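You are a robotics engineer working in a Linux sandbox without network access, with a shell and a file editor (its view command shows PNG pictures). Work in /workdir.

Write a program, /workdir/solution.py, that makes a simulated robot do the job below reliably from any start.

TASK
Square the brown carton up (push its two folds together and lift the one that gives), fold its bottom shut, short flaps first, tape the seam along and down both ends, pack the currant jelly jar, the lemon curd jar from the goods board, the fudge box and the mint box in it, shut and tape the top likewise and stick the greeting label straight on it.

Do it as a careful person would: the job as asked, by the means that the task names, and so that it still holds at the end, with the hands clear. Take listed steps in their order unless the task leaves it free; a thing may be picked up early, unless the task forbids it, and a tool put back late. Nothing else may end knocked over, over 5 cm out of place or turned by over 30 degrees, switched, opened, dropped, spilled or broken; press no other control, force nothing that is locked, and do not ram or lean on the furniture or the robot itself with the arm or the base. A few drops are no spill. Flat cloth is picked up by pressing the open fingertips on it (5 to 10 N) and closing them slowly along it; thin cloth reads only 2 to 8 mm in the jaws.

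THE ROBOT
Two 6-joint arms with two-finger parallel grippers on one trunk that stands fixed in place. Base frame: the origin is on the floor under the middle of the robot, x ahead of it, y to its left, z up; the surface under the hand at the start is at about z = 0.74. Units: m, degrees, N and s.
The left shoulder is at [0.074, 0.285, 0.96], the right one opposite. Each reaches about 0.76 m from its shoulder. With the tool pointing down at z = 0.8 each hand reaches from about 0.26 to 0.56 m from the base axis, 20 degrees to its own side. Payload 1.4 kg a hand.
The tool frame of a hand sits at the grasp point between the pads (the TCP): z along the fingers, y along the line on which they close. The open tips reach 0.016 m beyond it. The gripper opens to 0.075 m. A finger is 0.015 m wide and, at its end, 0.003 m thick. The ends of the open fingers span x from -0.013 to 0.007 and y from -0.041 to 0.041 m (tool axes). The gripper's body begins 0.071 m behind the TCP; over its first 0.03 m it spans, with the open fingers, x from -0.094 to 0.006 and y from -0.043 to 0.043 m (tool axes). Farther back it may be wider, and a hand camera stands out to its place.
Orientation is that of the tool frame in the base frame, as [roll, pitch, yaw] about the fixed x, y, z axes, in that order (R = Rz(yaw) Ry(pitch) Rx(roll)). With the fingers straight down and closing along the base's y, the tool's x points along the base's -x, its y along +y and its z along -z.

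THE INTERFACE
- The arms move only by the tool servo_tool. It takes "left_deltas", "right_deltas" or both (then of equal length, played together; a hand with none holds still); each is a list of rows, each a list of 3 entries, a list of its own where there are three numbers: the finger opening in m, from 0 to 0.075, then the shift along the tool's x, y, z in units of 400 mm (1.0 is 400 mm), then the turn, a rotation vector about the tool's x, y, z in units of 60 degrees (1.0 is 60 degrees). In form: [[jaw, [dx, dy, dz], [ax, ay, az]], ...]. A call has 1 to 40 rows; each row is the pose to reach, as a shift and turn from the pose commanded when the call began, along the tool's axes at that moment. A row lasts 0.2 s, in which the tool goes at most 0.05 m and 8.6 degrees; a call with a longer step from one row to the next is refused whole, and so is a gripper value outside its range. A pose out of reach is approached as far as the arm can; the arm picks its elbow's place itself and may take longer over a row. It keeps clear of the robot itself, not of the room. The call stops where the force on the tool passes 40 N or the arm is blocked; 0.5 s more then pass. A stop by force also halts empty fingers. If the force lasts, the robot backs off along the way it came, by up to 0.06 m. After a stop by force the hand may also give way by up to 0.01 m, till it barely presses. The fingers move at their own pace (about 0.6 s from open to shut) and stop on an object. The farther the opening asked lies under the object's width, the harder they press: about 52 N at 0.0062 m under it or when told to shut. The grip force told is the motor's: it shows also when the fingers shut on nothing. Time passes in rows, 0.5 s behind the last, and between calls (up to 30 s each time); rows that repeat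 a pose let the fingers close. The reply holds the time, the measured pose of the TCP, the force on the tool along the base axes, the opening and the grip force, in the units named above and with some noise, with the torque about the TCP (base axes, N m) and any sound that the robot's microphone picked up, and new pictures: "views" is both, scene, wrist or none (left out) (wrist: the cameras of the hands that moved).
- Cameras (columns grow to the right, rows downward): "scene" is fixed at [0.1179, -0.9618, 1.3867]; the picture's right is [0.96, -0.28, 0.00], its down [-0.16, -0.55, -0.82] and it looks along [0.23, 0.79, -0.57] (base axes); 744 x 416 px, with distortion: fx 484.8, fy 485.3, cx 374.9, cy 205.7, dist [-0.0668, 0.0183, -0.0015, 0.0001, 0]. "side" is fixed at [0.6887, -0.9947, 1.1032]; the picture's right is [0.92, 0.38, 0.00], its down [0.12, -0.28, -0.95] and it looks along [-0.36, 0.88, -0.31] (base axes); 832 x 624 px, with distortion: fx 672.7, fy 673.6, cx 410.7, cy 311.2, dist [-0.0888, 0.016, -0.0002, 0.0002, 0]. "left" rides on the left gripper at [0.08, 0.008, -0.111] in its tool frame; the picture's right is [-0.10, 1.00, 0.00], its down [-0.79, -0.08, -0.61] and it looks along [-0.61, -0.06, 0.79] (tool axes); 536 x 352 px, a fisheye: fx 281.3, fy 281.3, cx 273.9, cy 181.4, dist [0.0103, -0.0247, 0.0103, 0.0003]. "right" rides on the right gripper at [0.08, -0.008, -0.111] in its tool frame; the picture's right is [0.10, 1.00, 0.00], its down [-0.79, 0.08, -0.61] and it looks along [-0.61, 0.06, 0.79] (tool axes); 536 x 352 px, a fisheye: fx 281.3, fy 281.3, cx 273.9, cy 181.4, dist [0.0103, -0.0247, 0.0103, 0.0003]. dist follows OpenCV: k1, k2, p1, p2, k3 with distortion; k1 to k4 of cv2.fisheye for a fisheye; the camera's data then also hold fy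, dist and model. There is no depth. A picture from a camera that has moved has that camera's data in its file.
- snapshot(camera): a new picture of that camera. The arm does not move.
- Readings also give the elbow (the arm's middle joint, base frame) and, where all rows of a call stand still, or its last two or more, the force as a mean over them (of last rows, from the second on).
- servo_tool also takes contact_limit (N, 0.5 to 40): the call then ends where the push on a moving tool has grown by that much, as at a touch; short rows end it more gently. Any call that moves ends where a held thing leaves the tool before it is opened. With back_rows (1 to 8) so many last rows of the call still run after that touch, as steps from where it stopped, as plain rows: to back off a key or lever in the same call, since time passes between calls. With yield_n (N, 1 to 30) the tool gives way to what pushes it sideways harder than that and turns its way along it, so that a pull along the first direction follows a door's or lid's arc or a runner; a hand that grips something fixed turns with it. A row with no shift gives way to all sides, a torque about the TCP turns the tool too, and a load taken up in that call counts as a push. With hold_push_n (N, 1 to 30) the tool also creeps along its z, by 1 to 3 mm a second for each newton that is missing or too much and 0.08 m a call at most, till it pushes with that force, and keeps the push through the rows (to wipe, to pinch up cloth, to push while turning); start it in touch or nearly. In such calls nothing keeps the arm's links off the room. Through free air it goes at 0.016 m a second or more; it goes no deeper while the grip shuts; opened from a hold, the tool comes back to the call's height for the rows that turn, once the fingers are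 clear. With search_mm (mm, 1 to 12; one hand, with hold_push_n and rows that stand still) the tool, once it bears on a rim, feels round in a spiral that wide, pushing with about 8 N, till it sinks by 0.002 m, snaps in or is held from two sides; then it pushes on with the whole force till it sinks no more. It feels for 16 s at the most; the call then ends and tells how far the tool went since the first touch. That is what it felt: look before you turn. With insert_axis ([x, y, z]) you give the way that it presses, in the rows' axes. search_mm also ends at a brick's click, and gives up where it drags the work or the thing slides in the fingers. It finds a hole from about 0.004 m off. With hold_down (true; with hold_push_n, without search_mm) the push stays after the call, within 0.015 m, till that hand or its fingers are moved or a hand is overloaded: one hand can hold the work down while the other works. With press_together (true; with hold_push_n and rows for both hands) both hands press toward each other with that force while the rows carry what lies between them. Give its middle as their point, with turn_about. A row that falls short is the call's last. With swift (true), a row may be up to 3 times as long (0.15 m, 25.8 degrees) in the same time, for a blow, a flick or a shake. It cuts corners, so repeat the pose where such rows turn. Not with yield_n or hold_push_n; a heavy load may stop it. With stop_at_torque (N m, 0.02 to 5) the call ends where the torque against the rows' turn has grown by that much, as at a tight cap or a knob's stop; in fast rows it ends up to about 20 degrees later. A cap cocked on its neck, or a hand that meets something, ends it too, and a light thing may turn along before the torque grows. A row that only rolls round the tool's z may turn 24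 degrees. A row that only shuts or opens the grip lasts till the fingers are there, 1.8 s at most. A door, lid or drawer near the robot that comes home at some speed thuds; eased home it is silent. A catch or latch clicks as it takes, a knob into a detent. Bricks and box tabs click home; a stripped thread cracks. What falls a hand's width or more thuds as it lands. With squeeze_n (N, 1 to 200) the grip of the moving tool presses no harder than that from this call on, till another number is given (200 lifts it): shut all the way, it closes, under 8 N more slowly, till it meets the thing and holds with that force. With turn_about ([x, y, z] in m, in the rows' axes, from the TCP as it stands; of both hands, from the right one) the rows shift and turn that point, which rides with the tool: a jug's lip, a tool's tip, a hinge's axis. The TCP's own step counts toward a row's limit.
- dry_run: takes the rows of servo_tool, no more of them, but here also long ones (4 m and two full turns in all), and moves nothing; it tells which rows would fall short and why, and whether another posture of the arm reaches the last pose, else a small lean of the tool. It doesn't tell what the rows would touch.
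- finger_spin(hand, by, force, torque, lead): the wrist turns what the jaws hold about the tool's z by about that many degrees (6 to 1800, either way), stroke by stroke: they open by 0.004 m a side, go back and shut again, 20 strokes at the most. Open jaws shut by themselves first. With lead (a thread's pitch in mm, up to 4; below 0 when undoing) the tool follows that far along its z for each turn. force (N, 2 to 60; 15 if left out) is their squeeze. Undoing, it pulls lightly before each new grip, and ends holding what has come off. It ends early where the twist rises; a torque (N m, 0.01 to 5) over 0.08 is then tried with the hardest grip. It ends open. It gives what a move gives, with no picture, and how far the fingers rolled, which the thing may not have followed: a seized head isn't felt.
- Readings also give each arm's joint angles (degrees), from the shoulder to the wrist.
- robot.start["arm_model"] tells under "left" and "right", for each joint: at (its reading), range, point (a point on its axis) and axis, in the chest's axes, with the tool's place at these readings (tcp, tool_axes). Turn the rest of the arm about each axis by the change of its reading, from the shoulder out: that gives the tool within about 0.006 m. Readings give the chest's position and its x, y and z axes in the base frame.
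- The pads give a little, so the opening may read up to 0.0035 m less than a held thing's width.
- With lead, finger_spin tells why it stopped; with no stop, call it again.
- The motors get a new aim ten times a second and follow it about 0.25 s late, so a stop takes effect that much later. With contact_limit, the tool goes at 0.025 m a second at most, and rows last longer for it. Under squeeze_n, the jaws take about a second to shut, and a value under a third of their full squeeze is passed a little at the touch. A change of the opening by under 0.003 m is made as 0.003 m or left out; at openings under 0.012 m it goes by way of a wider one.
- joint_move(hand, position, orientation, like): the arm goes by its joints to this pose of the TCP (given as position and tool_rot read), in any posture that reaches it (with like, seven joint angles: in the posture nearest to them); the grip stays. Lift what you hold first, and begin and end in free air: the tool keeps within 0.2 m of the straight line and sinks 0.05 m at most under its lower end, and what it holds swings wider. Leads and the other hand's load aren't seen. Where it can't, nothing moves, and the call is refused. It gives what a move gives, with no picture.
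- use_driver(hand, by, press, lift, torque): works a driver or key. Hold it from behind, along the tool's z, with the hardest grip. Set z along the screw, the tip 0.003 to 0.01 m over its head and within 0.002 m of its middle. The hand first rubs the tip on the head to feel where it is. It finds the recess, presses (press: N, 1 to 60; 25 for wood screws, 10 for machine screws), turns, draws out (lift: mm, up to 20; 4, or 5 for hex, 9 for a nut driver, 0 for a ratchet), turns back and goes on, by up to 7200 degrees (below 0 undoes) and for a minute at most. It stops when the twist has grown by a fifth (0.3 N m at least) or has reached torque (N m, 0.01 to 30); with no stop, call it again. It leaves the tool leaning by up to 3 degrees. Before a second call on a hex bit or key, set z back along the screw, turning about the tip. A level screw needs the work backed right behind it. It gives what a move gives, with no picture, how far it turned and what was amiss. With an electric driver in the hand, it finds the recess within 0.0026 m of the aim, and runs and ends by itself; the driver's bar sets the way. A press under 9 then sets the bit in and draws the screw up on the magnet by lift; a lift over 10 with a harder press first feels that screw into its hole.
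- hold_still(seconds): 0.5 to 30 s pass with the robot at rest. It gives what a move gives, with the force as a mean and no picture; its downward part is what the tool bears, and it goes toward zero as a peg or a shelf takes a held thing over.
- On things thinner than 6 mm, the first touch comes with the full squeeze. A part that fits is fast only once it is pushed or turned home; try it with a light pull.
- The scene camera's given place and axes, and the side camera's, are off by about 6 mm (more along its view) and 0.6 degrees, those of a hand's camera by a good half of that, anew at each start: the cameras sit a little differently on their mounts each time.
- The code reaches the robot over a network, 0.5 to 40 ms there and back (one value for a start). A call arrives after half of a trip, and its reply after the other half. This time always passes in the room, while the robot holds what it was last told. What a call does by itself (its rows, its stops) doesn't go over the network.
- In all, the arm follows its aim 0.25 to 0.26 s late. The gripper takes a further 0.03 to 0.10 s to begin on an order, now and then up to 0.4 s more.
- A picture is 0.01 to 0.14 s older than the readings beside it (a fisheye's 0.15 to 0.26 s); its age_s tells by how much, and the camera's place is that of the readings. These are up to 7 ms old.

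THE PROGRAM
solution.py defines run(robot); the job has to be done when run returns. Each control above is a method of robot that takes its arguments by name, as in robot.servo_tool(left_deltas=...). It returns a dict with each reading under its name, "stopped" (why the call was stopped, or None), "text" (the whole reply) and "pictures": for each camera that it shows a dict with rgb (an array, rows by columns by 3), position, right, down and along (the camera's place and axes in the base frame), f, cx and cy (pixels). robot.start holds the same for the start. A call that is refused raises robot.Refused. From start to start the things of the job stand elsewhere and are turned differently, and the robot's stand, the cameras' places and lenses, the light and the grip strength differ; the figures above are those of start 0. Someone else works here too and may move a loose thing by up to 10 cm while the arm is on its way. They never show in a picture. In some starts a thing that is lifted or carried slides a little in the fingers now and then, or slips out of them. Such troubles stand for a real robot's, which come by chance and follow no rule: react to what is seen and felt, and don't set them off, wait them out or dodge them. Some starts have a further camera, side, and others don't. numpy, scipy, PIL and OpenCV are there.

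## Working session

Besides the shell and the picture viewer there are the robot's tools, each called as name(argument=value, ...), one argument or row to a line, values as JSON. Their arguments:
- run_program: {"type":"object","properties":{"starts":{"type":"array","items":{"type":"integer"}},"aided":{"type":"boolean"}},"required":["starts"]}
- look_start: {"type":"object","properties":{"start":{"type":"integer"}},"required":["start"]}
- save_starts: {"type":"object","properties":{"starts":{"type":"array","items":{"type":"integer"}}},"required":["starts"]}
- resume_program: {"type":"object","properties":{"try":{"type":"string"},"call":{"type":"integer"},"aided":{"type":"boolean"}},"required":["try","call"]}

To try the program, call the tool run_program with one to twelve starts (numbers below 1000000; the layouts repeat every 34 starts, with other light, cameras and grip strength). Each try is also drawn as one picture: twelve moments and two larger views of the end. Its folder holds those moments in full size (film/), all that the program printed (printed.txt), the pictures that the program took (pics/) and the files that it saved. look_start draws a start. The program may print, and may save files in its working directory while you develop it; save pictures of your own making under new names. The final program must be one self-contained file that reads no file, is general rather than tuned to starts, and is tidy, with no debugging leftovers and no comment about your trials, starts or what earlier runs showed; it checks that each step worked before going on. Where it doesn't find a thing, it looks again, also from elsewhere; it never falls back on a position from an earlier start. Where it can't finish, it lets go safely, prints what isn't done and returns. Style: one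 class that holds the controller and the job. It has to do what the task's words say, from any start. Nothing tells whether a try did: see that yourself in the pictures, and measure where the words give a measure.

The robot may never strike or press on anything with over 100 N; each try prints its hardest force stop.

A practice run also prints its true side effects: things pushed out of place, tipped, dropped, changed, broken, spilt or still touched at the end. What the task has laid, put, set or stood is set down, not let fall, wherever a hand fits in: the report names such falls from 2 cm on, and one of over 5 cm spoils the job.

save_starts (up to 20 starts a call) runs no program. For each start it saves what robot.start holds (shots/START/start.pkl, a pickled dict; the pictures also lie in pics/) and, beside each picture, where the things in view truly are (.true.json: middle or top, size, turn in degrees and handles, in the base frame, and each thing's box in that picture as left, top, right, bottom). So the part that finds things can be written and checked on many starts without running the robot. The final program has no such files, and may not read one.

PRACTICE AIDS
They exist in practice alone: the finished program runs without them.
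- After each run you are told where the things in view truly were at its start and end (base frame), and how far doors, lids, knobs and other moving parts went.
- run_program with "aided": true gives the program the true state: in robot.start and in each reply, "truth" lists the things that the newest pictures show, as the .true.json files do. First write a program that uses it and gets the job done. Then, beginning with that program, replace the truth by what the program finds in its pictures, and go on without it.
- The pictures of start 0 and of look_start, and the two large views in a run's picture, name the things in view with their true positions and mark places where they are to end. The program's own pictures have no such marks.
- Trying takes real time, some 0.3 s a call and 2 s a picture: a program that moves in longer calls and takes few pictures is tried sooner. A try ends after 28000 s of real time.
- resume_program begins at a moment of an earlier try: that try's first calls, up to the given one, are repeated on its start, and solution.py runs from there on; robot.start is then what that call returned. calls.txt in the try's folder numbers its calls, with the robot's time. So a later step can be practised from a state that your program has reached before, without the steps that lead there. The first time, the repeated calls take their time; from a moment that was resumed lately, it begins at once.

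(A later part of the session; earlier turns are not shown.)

```bash
cd /workdir; wc -l src/*.py dev/*.py
```

```text
   237 src/00_head.py
   218 src/10_kin.py
   158 src/20_move.py
    92 src/30_cam.py
   159 src/40_cal.py
   146 src/50_fit.py
   136 src/55_scene.py
   101 src/60_see.py
   147 src/70_square.py
   116 src/72_carry.py
   146 src/74_fold.py
   164 src/76_tape.py
    69 src/78_turn.py
    97 src/80_pack.py
    60 src/82_label.py
    21 src/90_run.py
     3 src/99_tail.py
    34 dev/ba.py
    36 dev/ba2.py
    33 dev/ba3.py
     4 dev/build.py
    22 dev/dry.py
    22 dev/dryq.py
    22 dev/e_square.py
    44 dev/exp.py
   265 dev/exp_old.py
     9 dev/lay.py
   186 dev/lib.py
    19 dev/lk.py
    14 dev/mont.py
    39 dev/onpaper.py
  2070 dev/packer.py
    59 dev/paper.py
    13 dev/show.py
    15 dev/sv.py
    12 dev/t1.py
    24 dev/t10.py
    13 dev/t11.py
     9 dev/t12.py
    26 dev/t13.py
    14 dev/t14.py
    14 dev/t15.py
    20 dev/t16.py
    16 dev/t2.py
    40 dev/t20.py
    15 dev/t21.py
    12 dev/t22.py
    15 dev/t23.py
    29 dev/t3.py
    18 dev/t30.py
    53 dev/t4.py
    30 dev/t5.py
    24 dev/t6.py
    51 dev/t7.py
    46 dev/t8.py
    14 dev/t9.py
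    15 dev/tab.py
    14 dev/tab2.py
    64 dev/trial.py
  5564 total
```

```bash
cd /workdir; cat src/00_head.py src/10_kin.py
```

```text
"""Erect, tape, pack, seal and label a carton with a two-armed robot.

All planning is done in true base coordinates. The joint readings carry constant offsets, which are
measured from overlapping pictures at the outset and are taken out of every reading and command.
"""
import itertools
import re
from types import SimpleNamespace

import cv2
import numpy as np
from scipy import sparse
from scipy.linalg import block_diag
from scipy.optimize import least_squares
from scipy.spatial.transform import Rotation

HANDS = ("left", "right")
SIDE = {"left": -1.0, "right": 1.0}
MATE = {"left": "right", "right": "left"}
TABLE = 0.74
EX, EY, UP = np.eye(3)
DOWN = np.diag([-1.0, 1.0, -1.0])

# The arm: link lengths (m), the forearm's crook, the TCP seen from the wrist's centre, joint ranges.
UPPER_ARM, FOREARM, WRIST, CROOK = 0.264, 0.2522, 0.074, np.radians(13.76)
SHOULDER_OUT, SHOULDER_Z = 0.02, 0.96
WRIST_TO_TCP = np.array([0.044, 0.0, 0.1662])
JOINT_RANGE = np.radians([[-148, 173], [-88, 118], [2, 175], [-88, 88], [2, 178], [-118, 118]])
WORKING_RANGE = np.radians([[-110, 120], [-88, 118], [30, 175], [-88, 88], [12, 168], [-118, 118]])
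JOINT_STIFFNESS = np.array([80.0, 80.0, 80.0, 10.0, 10.0, 10.0])
JOINT_FLEX = np.radians([0.0, 0.04, 0.04, 0.45, 0.9, 0.0])
JOINT_PLAY = np.radians([0.13, 0.04, 0.02, 0.02, 0.04, 0.03])
JOINT_LAG = np.radians([0.17, 0.45, 0.43, 0.33, 0.3, 0.3])
TIP, FINGERTIPS = 0.015, 14
ARM_DOUBT = np.r_[np.radians([1.5, 0.6, 0.6, 3, 3, 4]), [0.01] * 3, [0.015] * 3, [0.003, 0.003, 0.006], [0.005] * 3]
VIEW_DOUBT = np.array([0.0007] * 3 + [0.002] * 3)
OPEN = 0.075

REST = {"left": (-25, 5, 100, 55, 90, 0), "right": (-35, 5, 100, 55, 90, 0)}

# Postures (degrees) high over the table whose pictures overlap and tell the joints' offsets apart.
SURVEY = {
    "left": [(46, 22, 110, 69, 131, 6), (32, 29, 80, 73, 113, -91), (31, 22, 94, 48, 81, -92),
             (40, 10, 133, -16, 111, -95), (26, -20, 97, 74, 123, -64), (-33, 22, 116, 76, 45, -11),
             (21, 31, 87, 71, 85, 96), (37, -22, 110, 66, 57, 71), (13, 5, 138, -10, 71, 94)],
    "right": [(-35, 13, 128, 6, 47, 68), (-11, 33, 94, 68, 46, 89), (-15, 33, 82, 70, 101, 87),
              (-21, 25, 107, 76, 50, -22), (58, -32, 107, 76, 89, 91), (-19, -24, 103, 73, 120, -70),
              (-2, 12, 134, -11, 133, -76), (21, 7, 126, 12, 131, -91), (16, 33, 75, 70, 115, -84)],
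}


class Unfinished(Exception):
    """A step did not work and cannot be mended."""


def unit(v):
    v = np.asarray(v, float)
    return v / np.linalg.norm(v, axis=-1, keepdims=True)


def rotation(vector):
    return Rotation.from_rotvec(np.asarray(vector, float)).as_matrix()


def rotvec(matrix):
    return Rotation.from_matrix(matrix).as_rotvec()


def spin(axis, degrees):
    """Rotation about coordinate axis 0, 1 or 2; degrees may be an array."""
    a = np.radians(degrees)
    out = np.zeros(np.shape(a) + (3, 3))
    i, j = (axis + 1) % 3, (axis + 2) % 3
    out[..., axis, axis] = 1
    out[..., i, i] = out[..., j, j] = np.cos(a)
    out[..., j, i] = np.sin(a)
    out[..., i, j] = -np.sin(a)
    return out


def pose(position=(0, 0, 0), matrix=np.eye(3)):
    position, matrix = np.asarray(position, float), np.asarray(matrix, float)
    out = np.zeros(np.broadcast_shapes(position.shape[:-1], matrix.shape[:-2]) + (4, 4))
    out[..., :3, :3], out[..., :3, 3], out[..., 3, 3] = matrix, position, 1
    return out


def inverse(frame):
    return np.linalg.inv(frame)


def place(frame, points):
    """Points given in a frame, or in each of several frames, in the parent frame."""
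    points = np.asarray(points, float)
    shift = frame[..., :3, 3] if points.ndim == 1 else frame[..., None, :3, 3]
    return points @ np.swapaxes(frame[..., :3, :3], -1, -2) + shift


def shifted(frame, by):
    out = np.array(frame)
    out[..., :3, 3] += by
    return out


def backed(tool, by):
    """Tool poses drawn back along their fingers."""
    return shifted(tool, -by * tool[..., :3, 2])


def blend(a, b, t):
    turn = rotation(rotvec(b[:3, :3] @ a[:3, :3].T) * t)
    return pose(a[:3, 3] + (b[:3, 3] - a[:3, 3]) * t, turn @ a[:3, :3])


def aim(z, x):
    """Tool axes with the fingers along z and the flat side as near to x as that allows."""
    z = unit(z)
    y = unit(np.cross(z, x))
    return np.stack([np.cross(y, z), y, np.broadcast_to(z, y.shape)], -1)


def attitude(yaw=0.0, pitch=0.0, roll=0.0, lean=0.0):
    """Tool axes: fingers down, pitched toward the heading yaw, leaned sideways, rolled about themselves."""
    return spin(2, yaw) @ spin(1, -np.asarray(pitch)) @ spin(0, lean) @ DOWN @ spin(2, roll)


def tip_at(point, axes):
    """Tool pose that has the fingertips at a point."""
    return pose(np.asarray(point, float) - TIP * axes[..., 2], axes)


def heading(v):
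    return np.degrees(np.arctan2(v[1], v[0]))


def wrap(degrees, period=360.0):
    return (degrees + period / 2) % period - period / 2


def options(*values):
    """All combinations of some values, one array for each."""
    return np.array(np.meshgrid(*values, indexing="ij"), float).reshape(len(values), -1)


def lattice(*values):
    return options(*values).T


def block(frame, size, rounding=0.0, seamless=()):
    """A box about a frame, its upright edges rounded; at its seamless ends (1, -1 along z) no edge shows."""
    return SimpleNamespace(frame=frame, half=np.asarray(size, float) / 2, rounding=rounding, seamless=seamless)


def brick(centre, size):
    return block(pose(centre), size)


def disc(centre, diameter, height):
    return block(pose(centre), [diameter, diameter, height], diameter / 2)


STANCES = attitude(*options(np.arange(-180, 180, 15), np.arange(5, 66, 10), np.arange(-180, 180, 30)))

# A colour has a hue where its tones, less those of the table's wood, give over 1 with these weights.
HUES = {"red": (3.3, 0, 0), "yellow": (0, -2.5, 0), "green": (-2.5, -1.5, 0), "blue": (-0.8, 1.6, 0),
        "white": (0, 1.5, 3)}
JAR = [disc([0, 0, 0.036], 0.053, 0.072)]
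BOX = [brick([0, 0, 0.021], [0.05, 0.07, 0.042]), brick([0, 0, 0.0418], [0.042, 0.034, 0.0006])]
BOARD = 0.008
ROLLER, ROLLER_RADIUS = np.array([0.1055, -0.06, 0.029]), 0.013
GUN_BALLS = np.array([(0.028 * np.cos(a), 0.028 * np.sin(a), 0.029, 0.03) for a in np.radians(np.arange(0, 360, 60))]
                     + [(0.065, -0.035, 0.029, 0.03), (0.1055, -0.06, 0.042, 0.015), (0.1055, -0.06, 0.016, 0.015)]
                     + [(x, -0.025, 0.029, 0.02) for x in (-0.12, -0.15, -0.175)])

# Each thing's parts about the middle of its foot, points of a telling hue, and the turn that leaves it alike.
SHAPES = {
    "tape gun": ([disc([0, 0, 0.029], 0.108, 0.048), disc([0, 0, 0.029], 0.074, 0.051),
                  disc(ROLLER, 0.026, 0.052), brick([-0.124, -0.025, 0.029], [0.127, 0.021, 0.031])],
                 [("red", (0.022, 0, 0.055)), ("red", (-0.022, 0, 0.055)), ("red", (-0.125, -0.025, 0.04))], 360),
    "label": ([brick([0, 0, 0.0745], [0.114, 0.076, 0.001])],
              [("red", (0.047, 0.031, 0.075)), ("white", (0.028, 0, 0.075)), ("white", (-0.032, 0, 0.075))], 180),
    "fudge box": (BOX, [("green", (0, 0.026, 0.04)), ("green", (0, -0.026, 0.04))], 180),
    "mint box": (BOX, [("blue", (0, 0.026, 0.04)), ("blue", (0, -0.026, 0.04))], 180),
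    "currant jelly jar": (JAR, [("red", (0, 0, 0.02))], 0),
    "lemon curd jar": (JAR, [("yellow", (0, 0, 0.025))], 0),
    "goods board": ([brick([0, 0, BOARD / 2], [0.18, 0.18, BOARD])], [], 90),
}
GOODS = ("currant jelly jar", "lemon curd jar", "fudge box", "mint box")

# Where the goods go in the carton's frame: the jars share one end, so that the other end's flap can be bent far in.
SLOTS = dict(zip(GOODS, [(-0.072, -0.032), (-0.072, 0.032), (0.0, -0.032), (0.04, 0.036)]))

# The carton's frame: x along the seam toward the right wall, y toward the front wall, z toward the top.
LENGTH, WIDTH, HEIGHT, CARD, FLAP = 0.21, 0.15, 0.101, 0.0035, 0.076
HINGE = {"left": 0.047, "right": 0.047, "front": 0.0515, "back": 0.0515}
OPPOSITE = {"left": "right", "right": "left", "front": "back", "back": "front"}
ENDS = {"bottom": -1, "top": 1}
FLAT, SPRUNG, RELAXED, SHUT = 88.0, 15.0, 7.0, 0.0528
GRIPPED, SETTING_TIME = 55, 15
SURE = 0.45


class CartonPacker:
    """The controller and the job."""

    def __init__(self, robot):
        self.robot = robot
        self.reply = robot.start
        self.base = {h: np.array([0.06, -0.3 * SIDE[h], 0.0]) for h in HANDS}
        self.offset = {h: np.zeros(6) for h in HANDS}
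        self.stand = {h: np.eye(4) for h in HANDS}
        self.load = {h: None for h in HANDS}
        self.sense = {h: np.zeros(6) for h in HANDS}
        self.push = {h: np.zeros(3) for h in HANDS}
        self.bearing = {h: TIP * UP for h in HANDS}
        self.sent = {h: self.read_pose(h) for h in HANDS}
        self.goal = {h: self.joints(h) for h in HANDS}
        self.trim = {h: np.zeros(6) for h in HANDS}
        self.jaw = {h: OPEN for h in HANDS}
        self.sounds = []
        self.mount = {}
        self.fixed = {}
        self.wood = {}
        self.at = {}
        self.packed = ()
        self.taped = ()
        self.gun_home = None
        self.shear = FLAT
        self.bends = {key: 0.0 for key in itertools.product(ENDS, HINGE)}
        self.obstacles = {
            "table": block(pose([0.6, 0, TABLE - 0.1]), [0.9, 2.0, 0.2]),
            "plate": block(pose([0.04, 0, 0.851]), [0.264, 1.0, 0.076]),
            "left shoulder": block(pose(self.base["left"] + 0.92 * UP), [0.15, 0.15, 0.16], 0.075),
            "right shoulder": block(pose(self.base["right"] + 0.92 * UP), [0.15, 0.15, 0.16], 0.075),
            "mast": block(pose([0.0, 0, 1.3]), [0.07, 0.07, 0.9], 0.035),
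        }

    # ------------------------------------------------------------------ kinematics

    def chain(self, hand, q):
        """Tool pose, joint places and joint axes for joint angles of any leading shape."""
        q = np.asarray(q, float)
        side, d = SIDE[hand], np.degrees(q)
        turn = spin(2, side * d[..., 0])
        out, across = turn[..., 0], turn[..., 1]

        def link(length, angle):
            return length * (np.sin(angle)[..., None] * out + np.cos(angle)[..., None] * UP)

        shoulder = self.base[hand] + SHOULDER_OUT * out + SHOULDER_Z * UP
        elbow = shoulder + link(UPPER_ARM, q[..., 1])
        wrist = elbow + link(FOREARM, q[..., 1] + q[..., 2] - CROOK)
        centre = wrist + link(WRIST, q[..., 1:4].sum(-1))
        pitched = turn @ spin(1, d[..., 1:4].sum(-1) - 180)
        axes = pitched @ spin(0, side * (90 - d[..., 4])) @ DOWN @ spin(2, side * d[..., 5])
        places = np.stack([shoulder - SHOULDER_OUT * out, shoulder, elbow, wrist, centre, centre], -2)
        turns = np.stack([side * turn[..., 2], across, across, across, -side * pitched[..., 0], side * axes[..., 2]], -2)
        stand = self.stand[hand]
        return stand @ pose(centre + axes @ WRIST_TO_TCP, axes), place(stand, places), turns @ stand[:3, :3].T

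    def forward(self, hand, q):
        return self.chain(hand, q)[0]

    def solve(self, hand, tool):
        """Joint angles for tool poses, and how far (degrees) they stay inside their ranges."""
        tool = inverse(self.stand[hand]) @ tool
        side, axes = SIDE[hand], tool[..., :3, :3]
        centre = tool[..., :3, 3] - axes @ WRIST_TO_TCP - self.base[hand]
        azimuth = np.arctan2(centre[..., 1], centre[..., 0])
        local = np.swapaxes(spin(2, np.degrees(azimuth)), -1, -2) @ axes
        q5 = np.arccos(np.clip(side * local[..., 1, 2], -1, 1))
        pitch = np.arctan2(local[..., 0, 2], local[..., 2, 2]) % (2 * np.pi)
        r = np.hypot(centre[..., 0], centre[..., 1]) - SHOULDER_OUT - WRIST * np.sin(pitch)
        z = centre[..., 2] - SHOULDER_Z - WRIST * np.cos(pitch)
        cosine = (r * r + z * z - UPPER_ARM ** 2 - FOREARM ** 2) / (2 * UPPER_ARM * FOREARM)
        bend = np.arccos(np.clip(cosine, -1, 1))
        q2 = np.arctan2(r, z) - np.arctan2(FOREARM * np.sin(bend), UPPER_ARM + FOREARM * np.cos(bend))
        rest = spin(1, np.degrees(pitch) - 180) @ spin(0, side * (90 - np.degrees(q5))) @ DOWN
        roll = np.swapaxes(rest, -1, -2) @ local
        q6 = side * np.arctan2(roll[..., 1, 0], roll[..., 0, 0])
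        q = np.stack([side * azimuth, q2, bend + CROOK, pitch - q2 - bend - CROOK, q5, q6], -1)
        read = q - self.offset[hand]
        margin = np.degrees(np.minimum(read - WORKING_RANGE[:, 0], WORKING_RANGE[:, 1] - read).min(-1))
        return q, margin - 200 * np.maximum(cosine - 1, 0)

    def jacobian(self, hand, q):
        tool, places, turns = self.chain(hand, q)
        return np.vstack([np.cross(turns, tool[:3, 3] - places).T, turns.T])

    def read_pose(self, hand):
        turn = Rotation.from_euler("xyz", self.reply[hand + "_tool_rot"], degrees=True)
        return pose(self.reply[hand + "_position"], turn.as_matrix())

    def joints(self, hand):
        """True joint angles now."""
        read = self.solve(hand, self.stand[hand] @ self.read_pose(hand))[0]
        return read + self.offset[hand] + self.give(hand, read)

    def give(self, hand, q):
        """What the joints yield beyond their motors, to weight and to play."""
        tool, places, turns = self.chain(hand, q)
        weights = [(1.2, (places[1] + places[2]) / 2, 1), (1.0, (places[2] + places[3]) / 2, 2),
                   (0.6, places[4], 3), (0.8, place(tool, [-0.03, 0, -0.1]), 5)]
        torque = sum(-9.81 * mass * np.cross(turns, centre - places)[:, 2] * (np.arange(6) <= last)
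                     for mass, centre, last in weights)
        return JOINT_FLEX * (torque - self.burden(hand, q)) - JOINT_PLAY * self.sense[hand]

    def burden(self, hand, q):
        """Joint torques that bear the hand's load and make its push."""
        tool, places, turns = self.chain(hand, q)
        forces = [(self.push[hand], self.bearing[hand])]
        if self.load[hand] is not None:
            forces.append((9.81 * self.load[hand].mass * UP, self.load[hand].centre))
        return sum(np.cross(turns, place(tool, point) - places) @ force for force, point in forces)

    def tool(self, hand):
        """True tool pose now."""
        return self.forward(hand, self.joints(hand))

    def aimed(self, hand):
        """The tool pose last asked for."""
        return self.forward(hand, self.goal[hand])

    def width(self, hand):
        return self.reply[hand + "_width"]

    # ------------------------------------------------------------------ clearance

    @staticmethod
    def hand_balls(jaw):
        """Balls (x, y, z, radius in tool axes) that cover the gripper; the fingertips come first."""
        finger = [(0, 0.0015, 0.012, 0.003), (-0.004, 0.0015, 0.004, 0.004), (0.002, 0.002, -0.008, 0.004),
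                  (-0.018, 0.002, -0.008, 0.004), (0, 0.003, -0.022, 0.006), (-0.015, 0.003, -0.022, 0.006),
                  (-0.031, 0.003, -0.022, 0.006)]
        finger += [(x, 0.009, -0.04, 0.009) for x in (-0.003, -0.025, -0.047)]
        finger += [(x, 0.019, -0.058, 0.01) for x in np.linspace(-0.004, -0.084, 5)]
        balls = [(x, s * (jaw / 2 + y), z, r) for x, y, z, r in finger for s in (-1, 1)]
        balls += [(x, y, -0.07, 0.012) for x in np.linspace(-0.006, -0.082, 4) for y in (-0.032, 0, 0.032)]
        balls += [(-0.085, 0, -0.097, 0.015)] + [(-0.044, 0, z, 0.031) for z in (-0.1, -0.13, -0.16)]
        balls += [(x, 0, -0.122, 0.009) for x in (0, 0.02, 0.04, 0.06)] + [(0.087, 0, -0.12, 0.02)]
        return np.array(balls)

    def arm_balls(self, hand, q, jaw=None, skip=0):
        """Centres and radii of balls that cover the hand, its load and the arm."""
        tool, places, turns = self.chain(hand, q)
        local = self.hand_balls(self.jaw[hand] if jaw is None else jaw)[skip:]
        if self.load[hand] is not None:
            local = np.vstack([local, self.load[hand].balls])
        centres = place(tool, local[:, :3])
        shoulder, elbow, wrist, centre = (places[..., i, :] for i in range(1, 5))
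        motor = -SIDE[hand] * turns[..., 4, :]
        arm = [(centre + 0.045 * motor, 0.036), (centre + 0.068 * motor, 0.035), (wrist, 0.045),
               ((wrist + centre) / 2, 0.035), ((shoulder + elbow) / 2, 0.04)]
        arm += [(elbow + (wrist - elbow) * t, 0.05) for t in (0, 0.25, 0.5, 0.75)]
        return (np.concatenate([centres, np.stack([p for p, _ in arm], -2)], -2),
                np.r_[local[:, 3], [r for _, r in arm]])

    @staticmethod
    def distance(points, box):
        p = np.abs((points - box.frame[:3, 3]) @ box.frame[:3, :3]) - box.half
        flat = p[..., :2] + box.rounding
        flat = np.linalg.norm(np.maximum(flat, 0), axis=-1) + np.minimum(flat.max(-1), 0) - box.rounding
        return np.hypot(np.maximum(flat, 0), np.maximum(p[..., 2], 0)) + np.minimum(np.maximum(flat, p[..., 2]), 0)

    def clearance(self, hand, q, jaw=None, skip=0, ignore=(), other=True, extra=()):
        """Least distance of an arm from the obstacles and the other arm; skip leaves out the first balls."""
        centres, radii = self.arm_balls(hand, q, jaw, skip)
        boxes = [box for name, box in self.obstacles.items() if not name.startswith(tuple(ignore))] + list(extra)
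        gap = np.min([(self.distance(centres, box) - radii).min(-1) for box in boxes], 0)
        return gap if other is False else np.minimum(gap, self.apart(hand, centres, radii, other))

    def apart(self, hand, centres, radii, other=True):
        """Least distance of an arm's balls from the other arm, as it stands or at given joint angles."""
        theirs, sizes = self.arm_balls(MATE[hand], self.goal[MATE[hand]] if other is True else other, skip=FINGERTIPS)
        big, large = radii > 0.009, sizes > 0.009
        gaps = np.linalg.norm(centres[..., big, None, :] - theirs[..., None, large, :], axis=-1)
        return (gaps - radii[big, None] - sizes[large]).min((-1, -2)) - 0.01

    def fitting(self, tools, solids, jaw, skip=0):
        """Least distance of the gripper alone from some solids."""
        balls = self.hand_balls(jaw)[skip:]
        centres = place(tools, balls[:, :3])
        return np.min([(self.distance(centres, solid) - balls[:, 3]).min(-1) for solid in solids], 0)

    def choose(self, hand, tools, cost=0.0, enough=0.02, **options):
        """Index and worth (m of clearance, roughly) of the best of several pose sequences [option, step]."""
        q, margin = self.solve(hand, tools)
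        margin = margin.min(-1)
        jump = np.degrees(np.abs(np.diff(q, axis=1)).max((1, 2), initial=0))
        ease = np.minimum(margin - 10, 0) * 0.0012 - 0.2 * (margin < 1.5) - (jump > 120)
        cost, enough = np.broadcast_to(cost, ease.shape), np.broadcast_to(enough, ease.shape)
        hope = ease + enough - cost
        order = np.argsort(-hope)
        best, worth = order[0], -np.inf
        for start in range(0, min(len(order), 1200), 30):
            part = order[start:start + 30]
            if hope[part[0]] <= worth:
                break
            total = ease[part] - cost[part] + np.minimum(self.clearance(hand, q[part], **options).min(-1), enough[part])
            if total.max() > worth:
                best, worth = part[np.argmax(total)], total.max()
        return best, worth + cost[best]

    def stance(self, hand, points, axes=STANCES, cost=0.0, enough=0.015, **options):
        """Of several attitudes, the one in which the shut fingertips best reach a row of points, and its worth."""
        tools = np.stack([tip_at(point, axes) for point in points], 1)
        best, worth = self.choose(hand, tools, cost, enough, **{"jaw": 0, "skip": FINGERTIPS, **options})
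        return axes[best], worth

    def route(self, hand, target, **options):
        """Joint-space corners of a clear way from the present goal to the target joints."""
        ends = np.array([self.goal[hand], target])
        gaps, tips = self.clearance(hand, ends, **options), self.forward(hand, ends)[:, :3, 3]
        low = np.minimum(WORKING_RANGE[:, 0] + self.offset[hand] + 0.05, ends.min(0))
        high = np.maximum(WORKING_RANGE[:, 1] + self.offset[hand] - 0.05, ends.max(0))
        rng = np.random.default_rng(0)

        def advance(a, b, room):
            """How far the straight way from a to b is clear; close to either end less room will do."""
            q = np.linspace(a, b, int(np.abs(b - a).max() / 0.04) + 2)
            away = np.linalg.norm(self.forward(hand, q)[:, None, :3, 3] - tips, axis=-1)
            want = np.minimum(room, (gaps - 0.002 + 0.15 * away).min(1))
            blocked = np.flatnonzero(self.clearance(hand, q, **options) < want)
            return b if not len(blocked) else q[max(blocked[0] - 2, 0)]

        def backed_off(q, back, up):
            tool = self.forward(hand, q)
            moved, margin = self.solve(hand, shifted(tool, up * UP - back * tool[:3, 2]))
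            return moved if margin > 1 else q

        def searched(room):
            steps = [(0, 0.04), (0.04, 0), (0.03, 0.08), (0.1, 0), (0.04, 0.15), (0.06, 0.24)]
            trees = [[[q]] + [[q, advance(q, backed_off(q, *step), room)] for step in steps] for q in ends]
            for first, last in sorted(itertools.product(*trees), key=lambda ways: len(ways[0]) + len(ways[1])):
                if advance(first[-1], last[-1], room) is last[-1]:
                    return first + last[::-1]
            for turn in range(400):
                wish = np.clip(ends[0] + (ends[1] - ends[0]) * rng.uniform(0, 1, 6) + rng.normal(0, 0.5, 6), low, high)
                for tree in trees[::1 if turn % 2 else -1]:
                    way = min(tree, key=lambda way: np.linalg.norm((way[-1] - wish) * [3, 3, 2, 1, 1, 0.6]))
                    wish, aimed = advance(way[-1], wish, room), wish
                    tree.append(way + [wish])
                if wish is aimed:
                    return trees[0][-1] + trees[1][-1][-2::-1]
            return None

        for room in (0.025, 0.012):
            corners = searched(room)
            if corners:
                way = [corners.pop(0)]
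                while corners:
                    last = max(i for i, q in enumerate(corners) if i == 0 or advance(way[-1], q, room) is q)
                    way, corners = way + [corners[last]], corners[last + 1:]
                return way
        raise Unfinished(f"the {hand} arm has no clear way")
```

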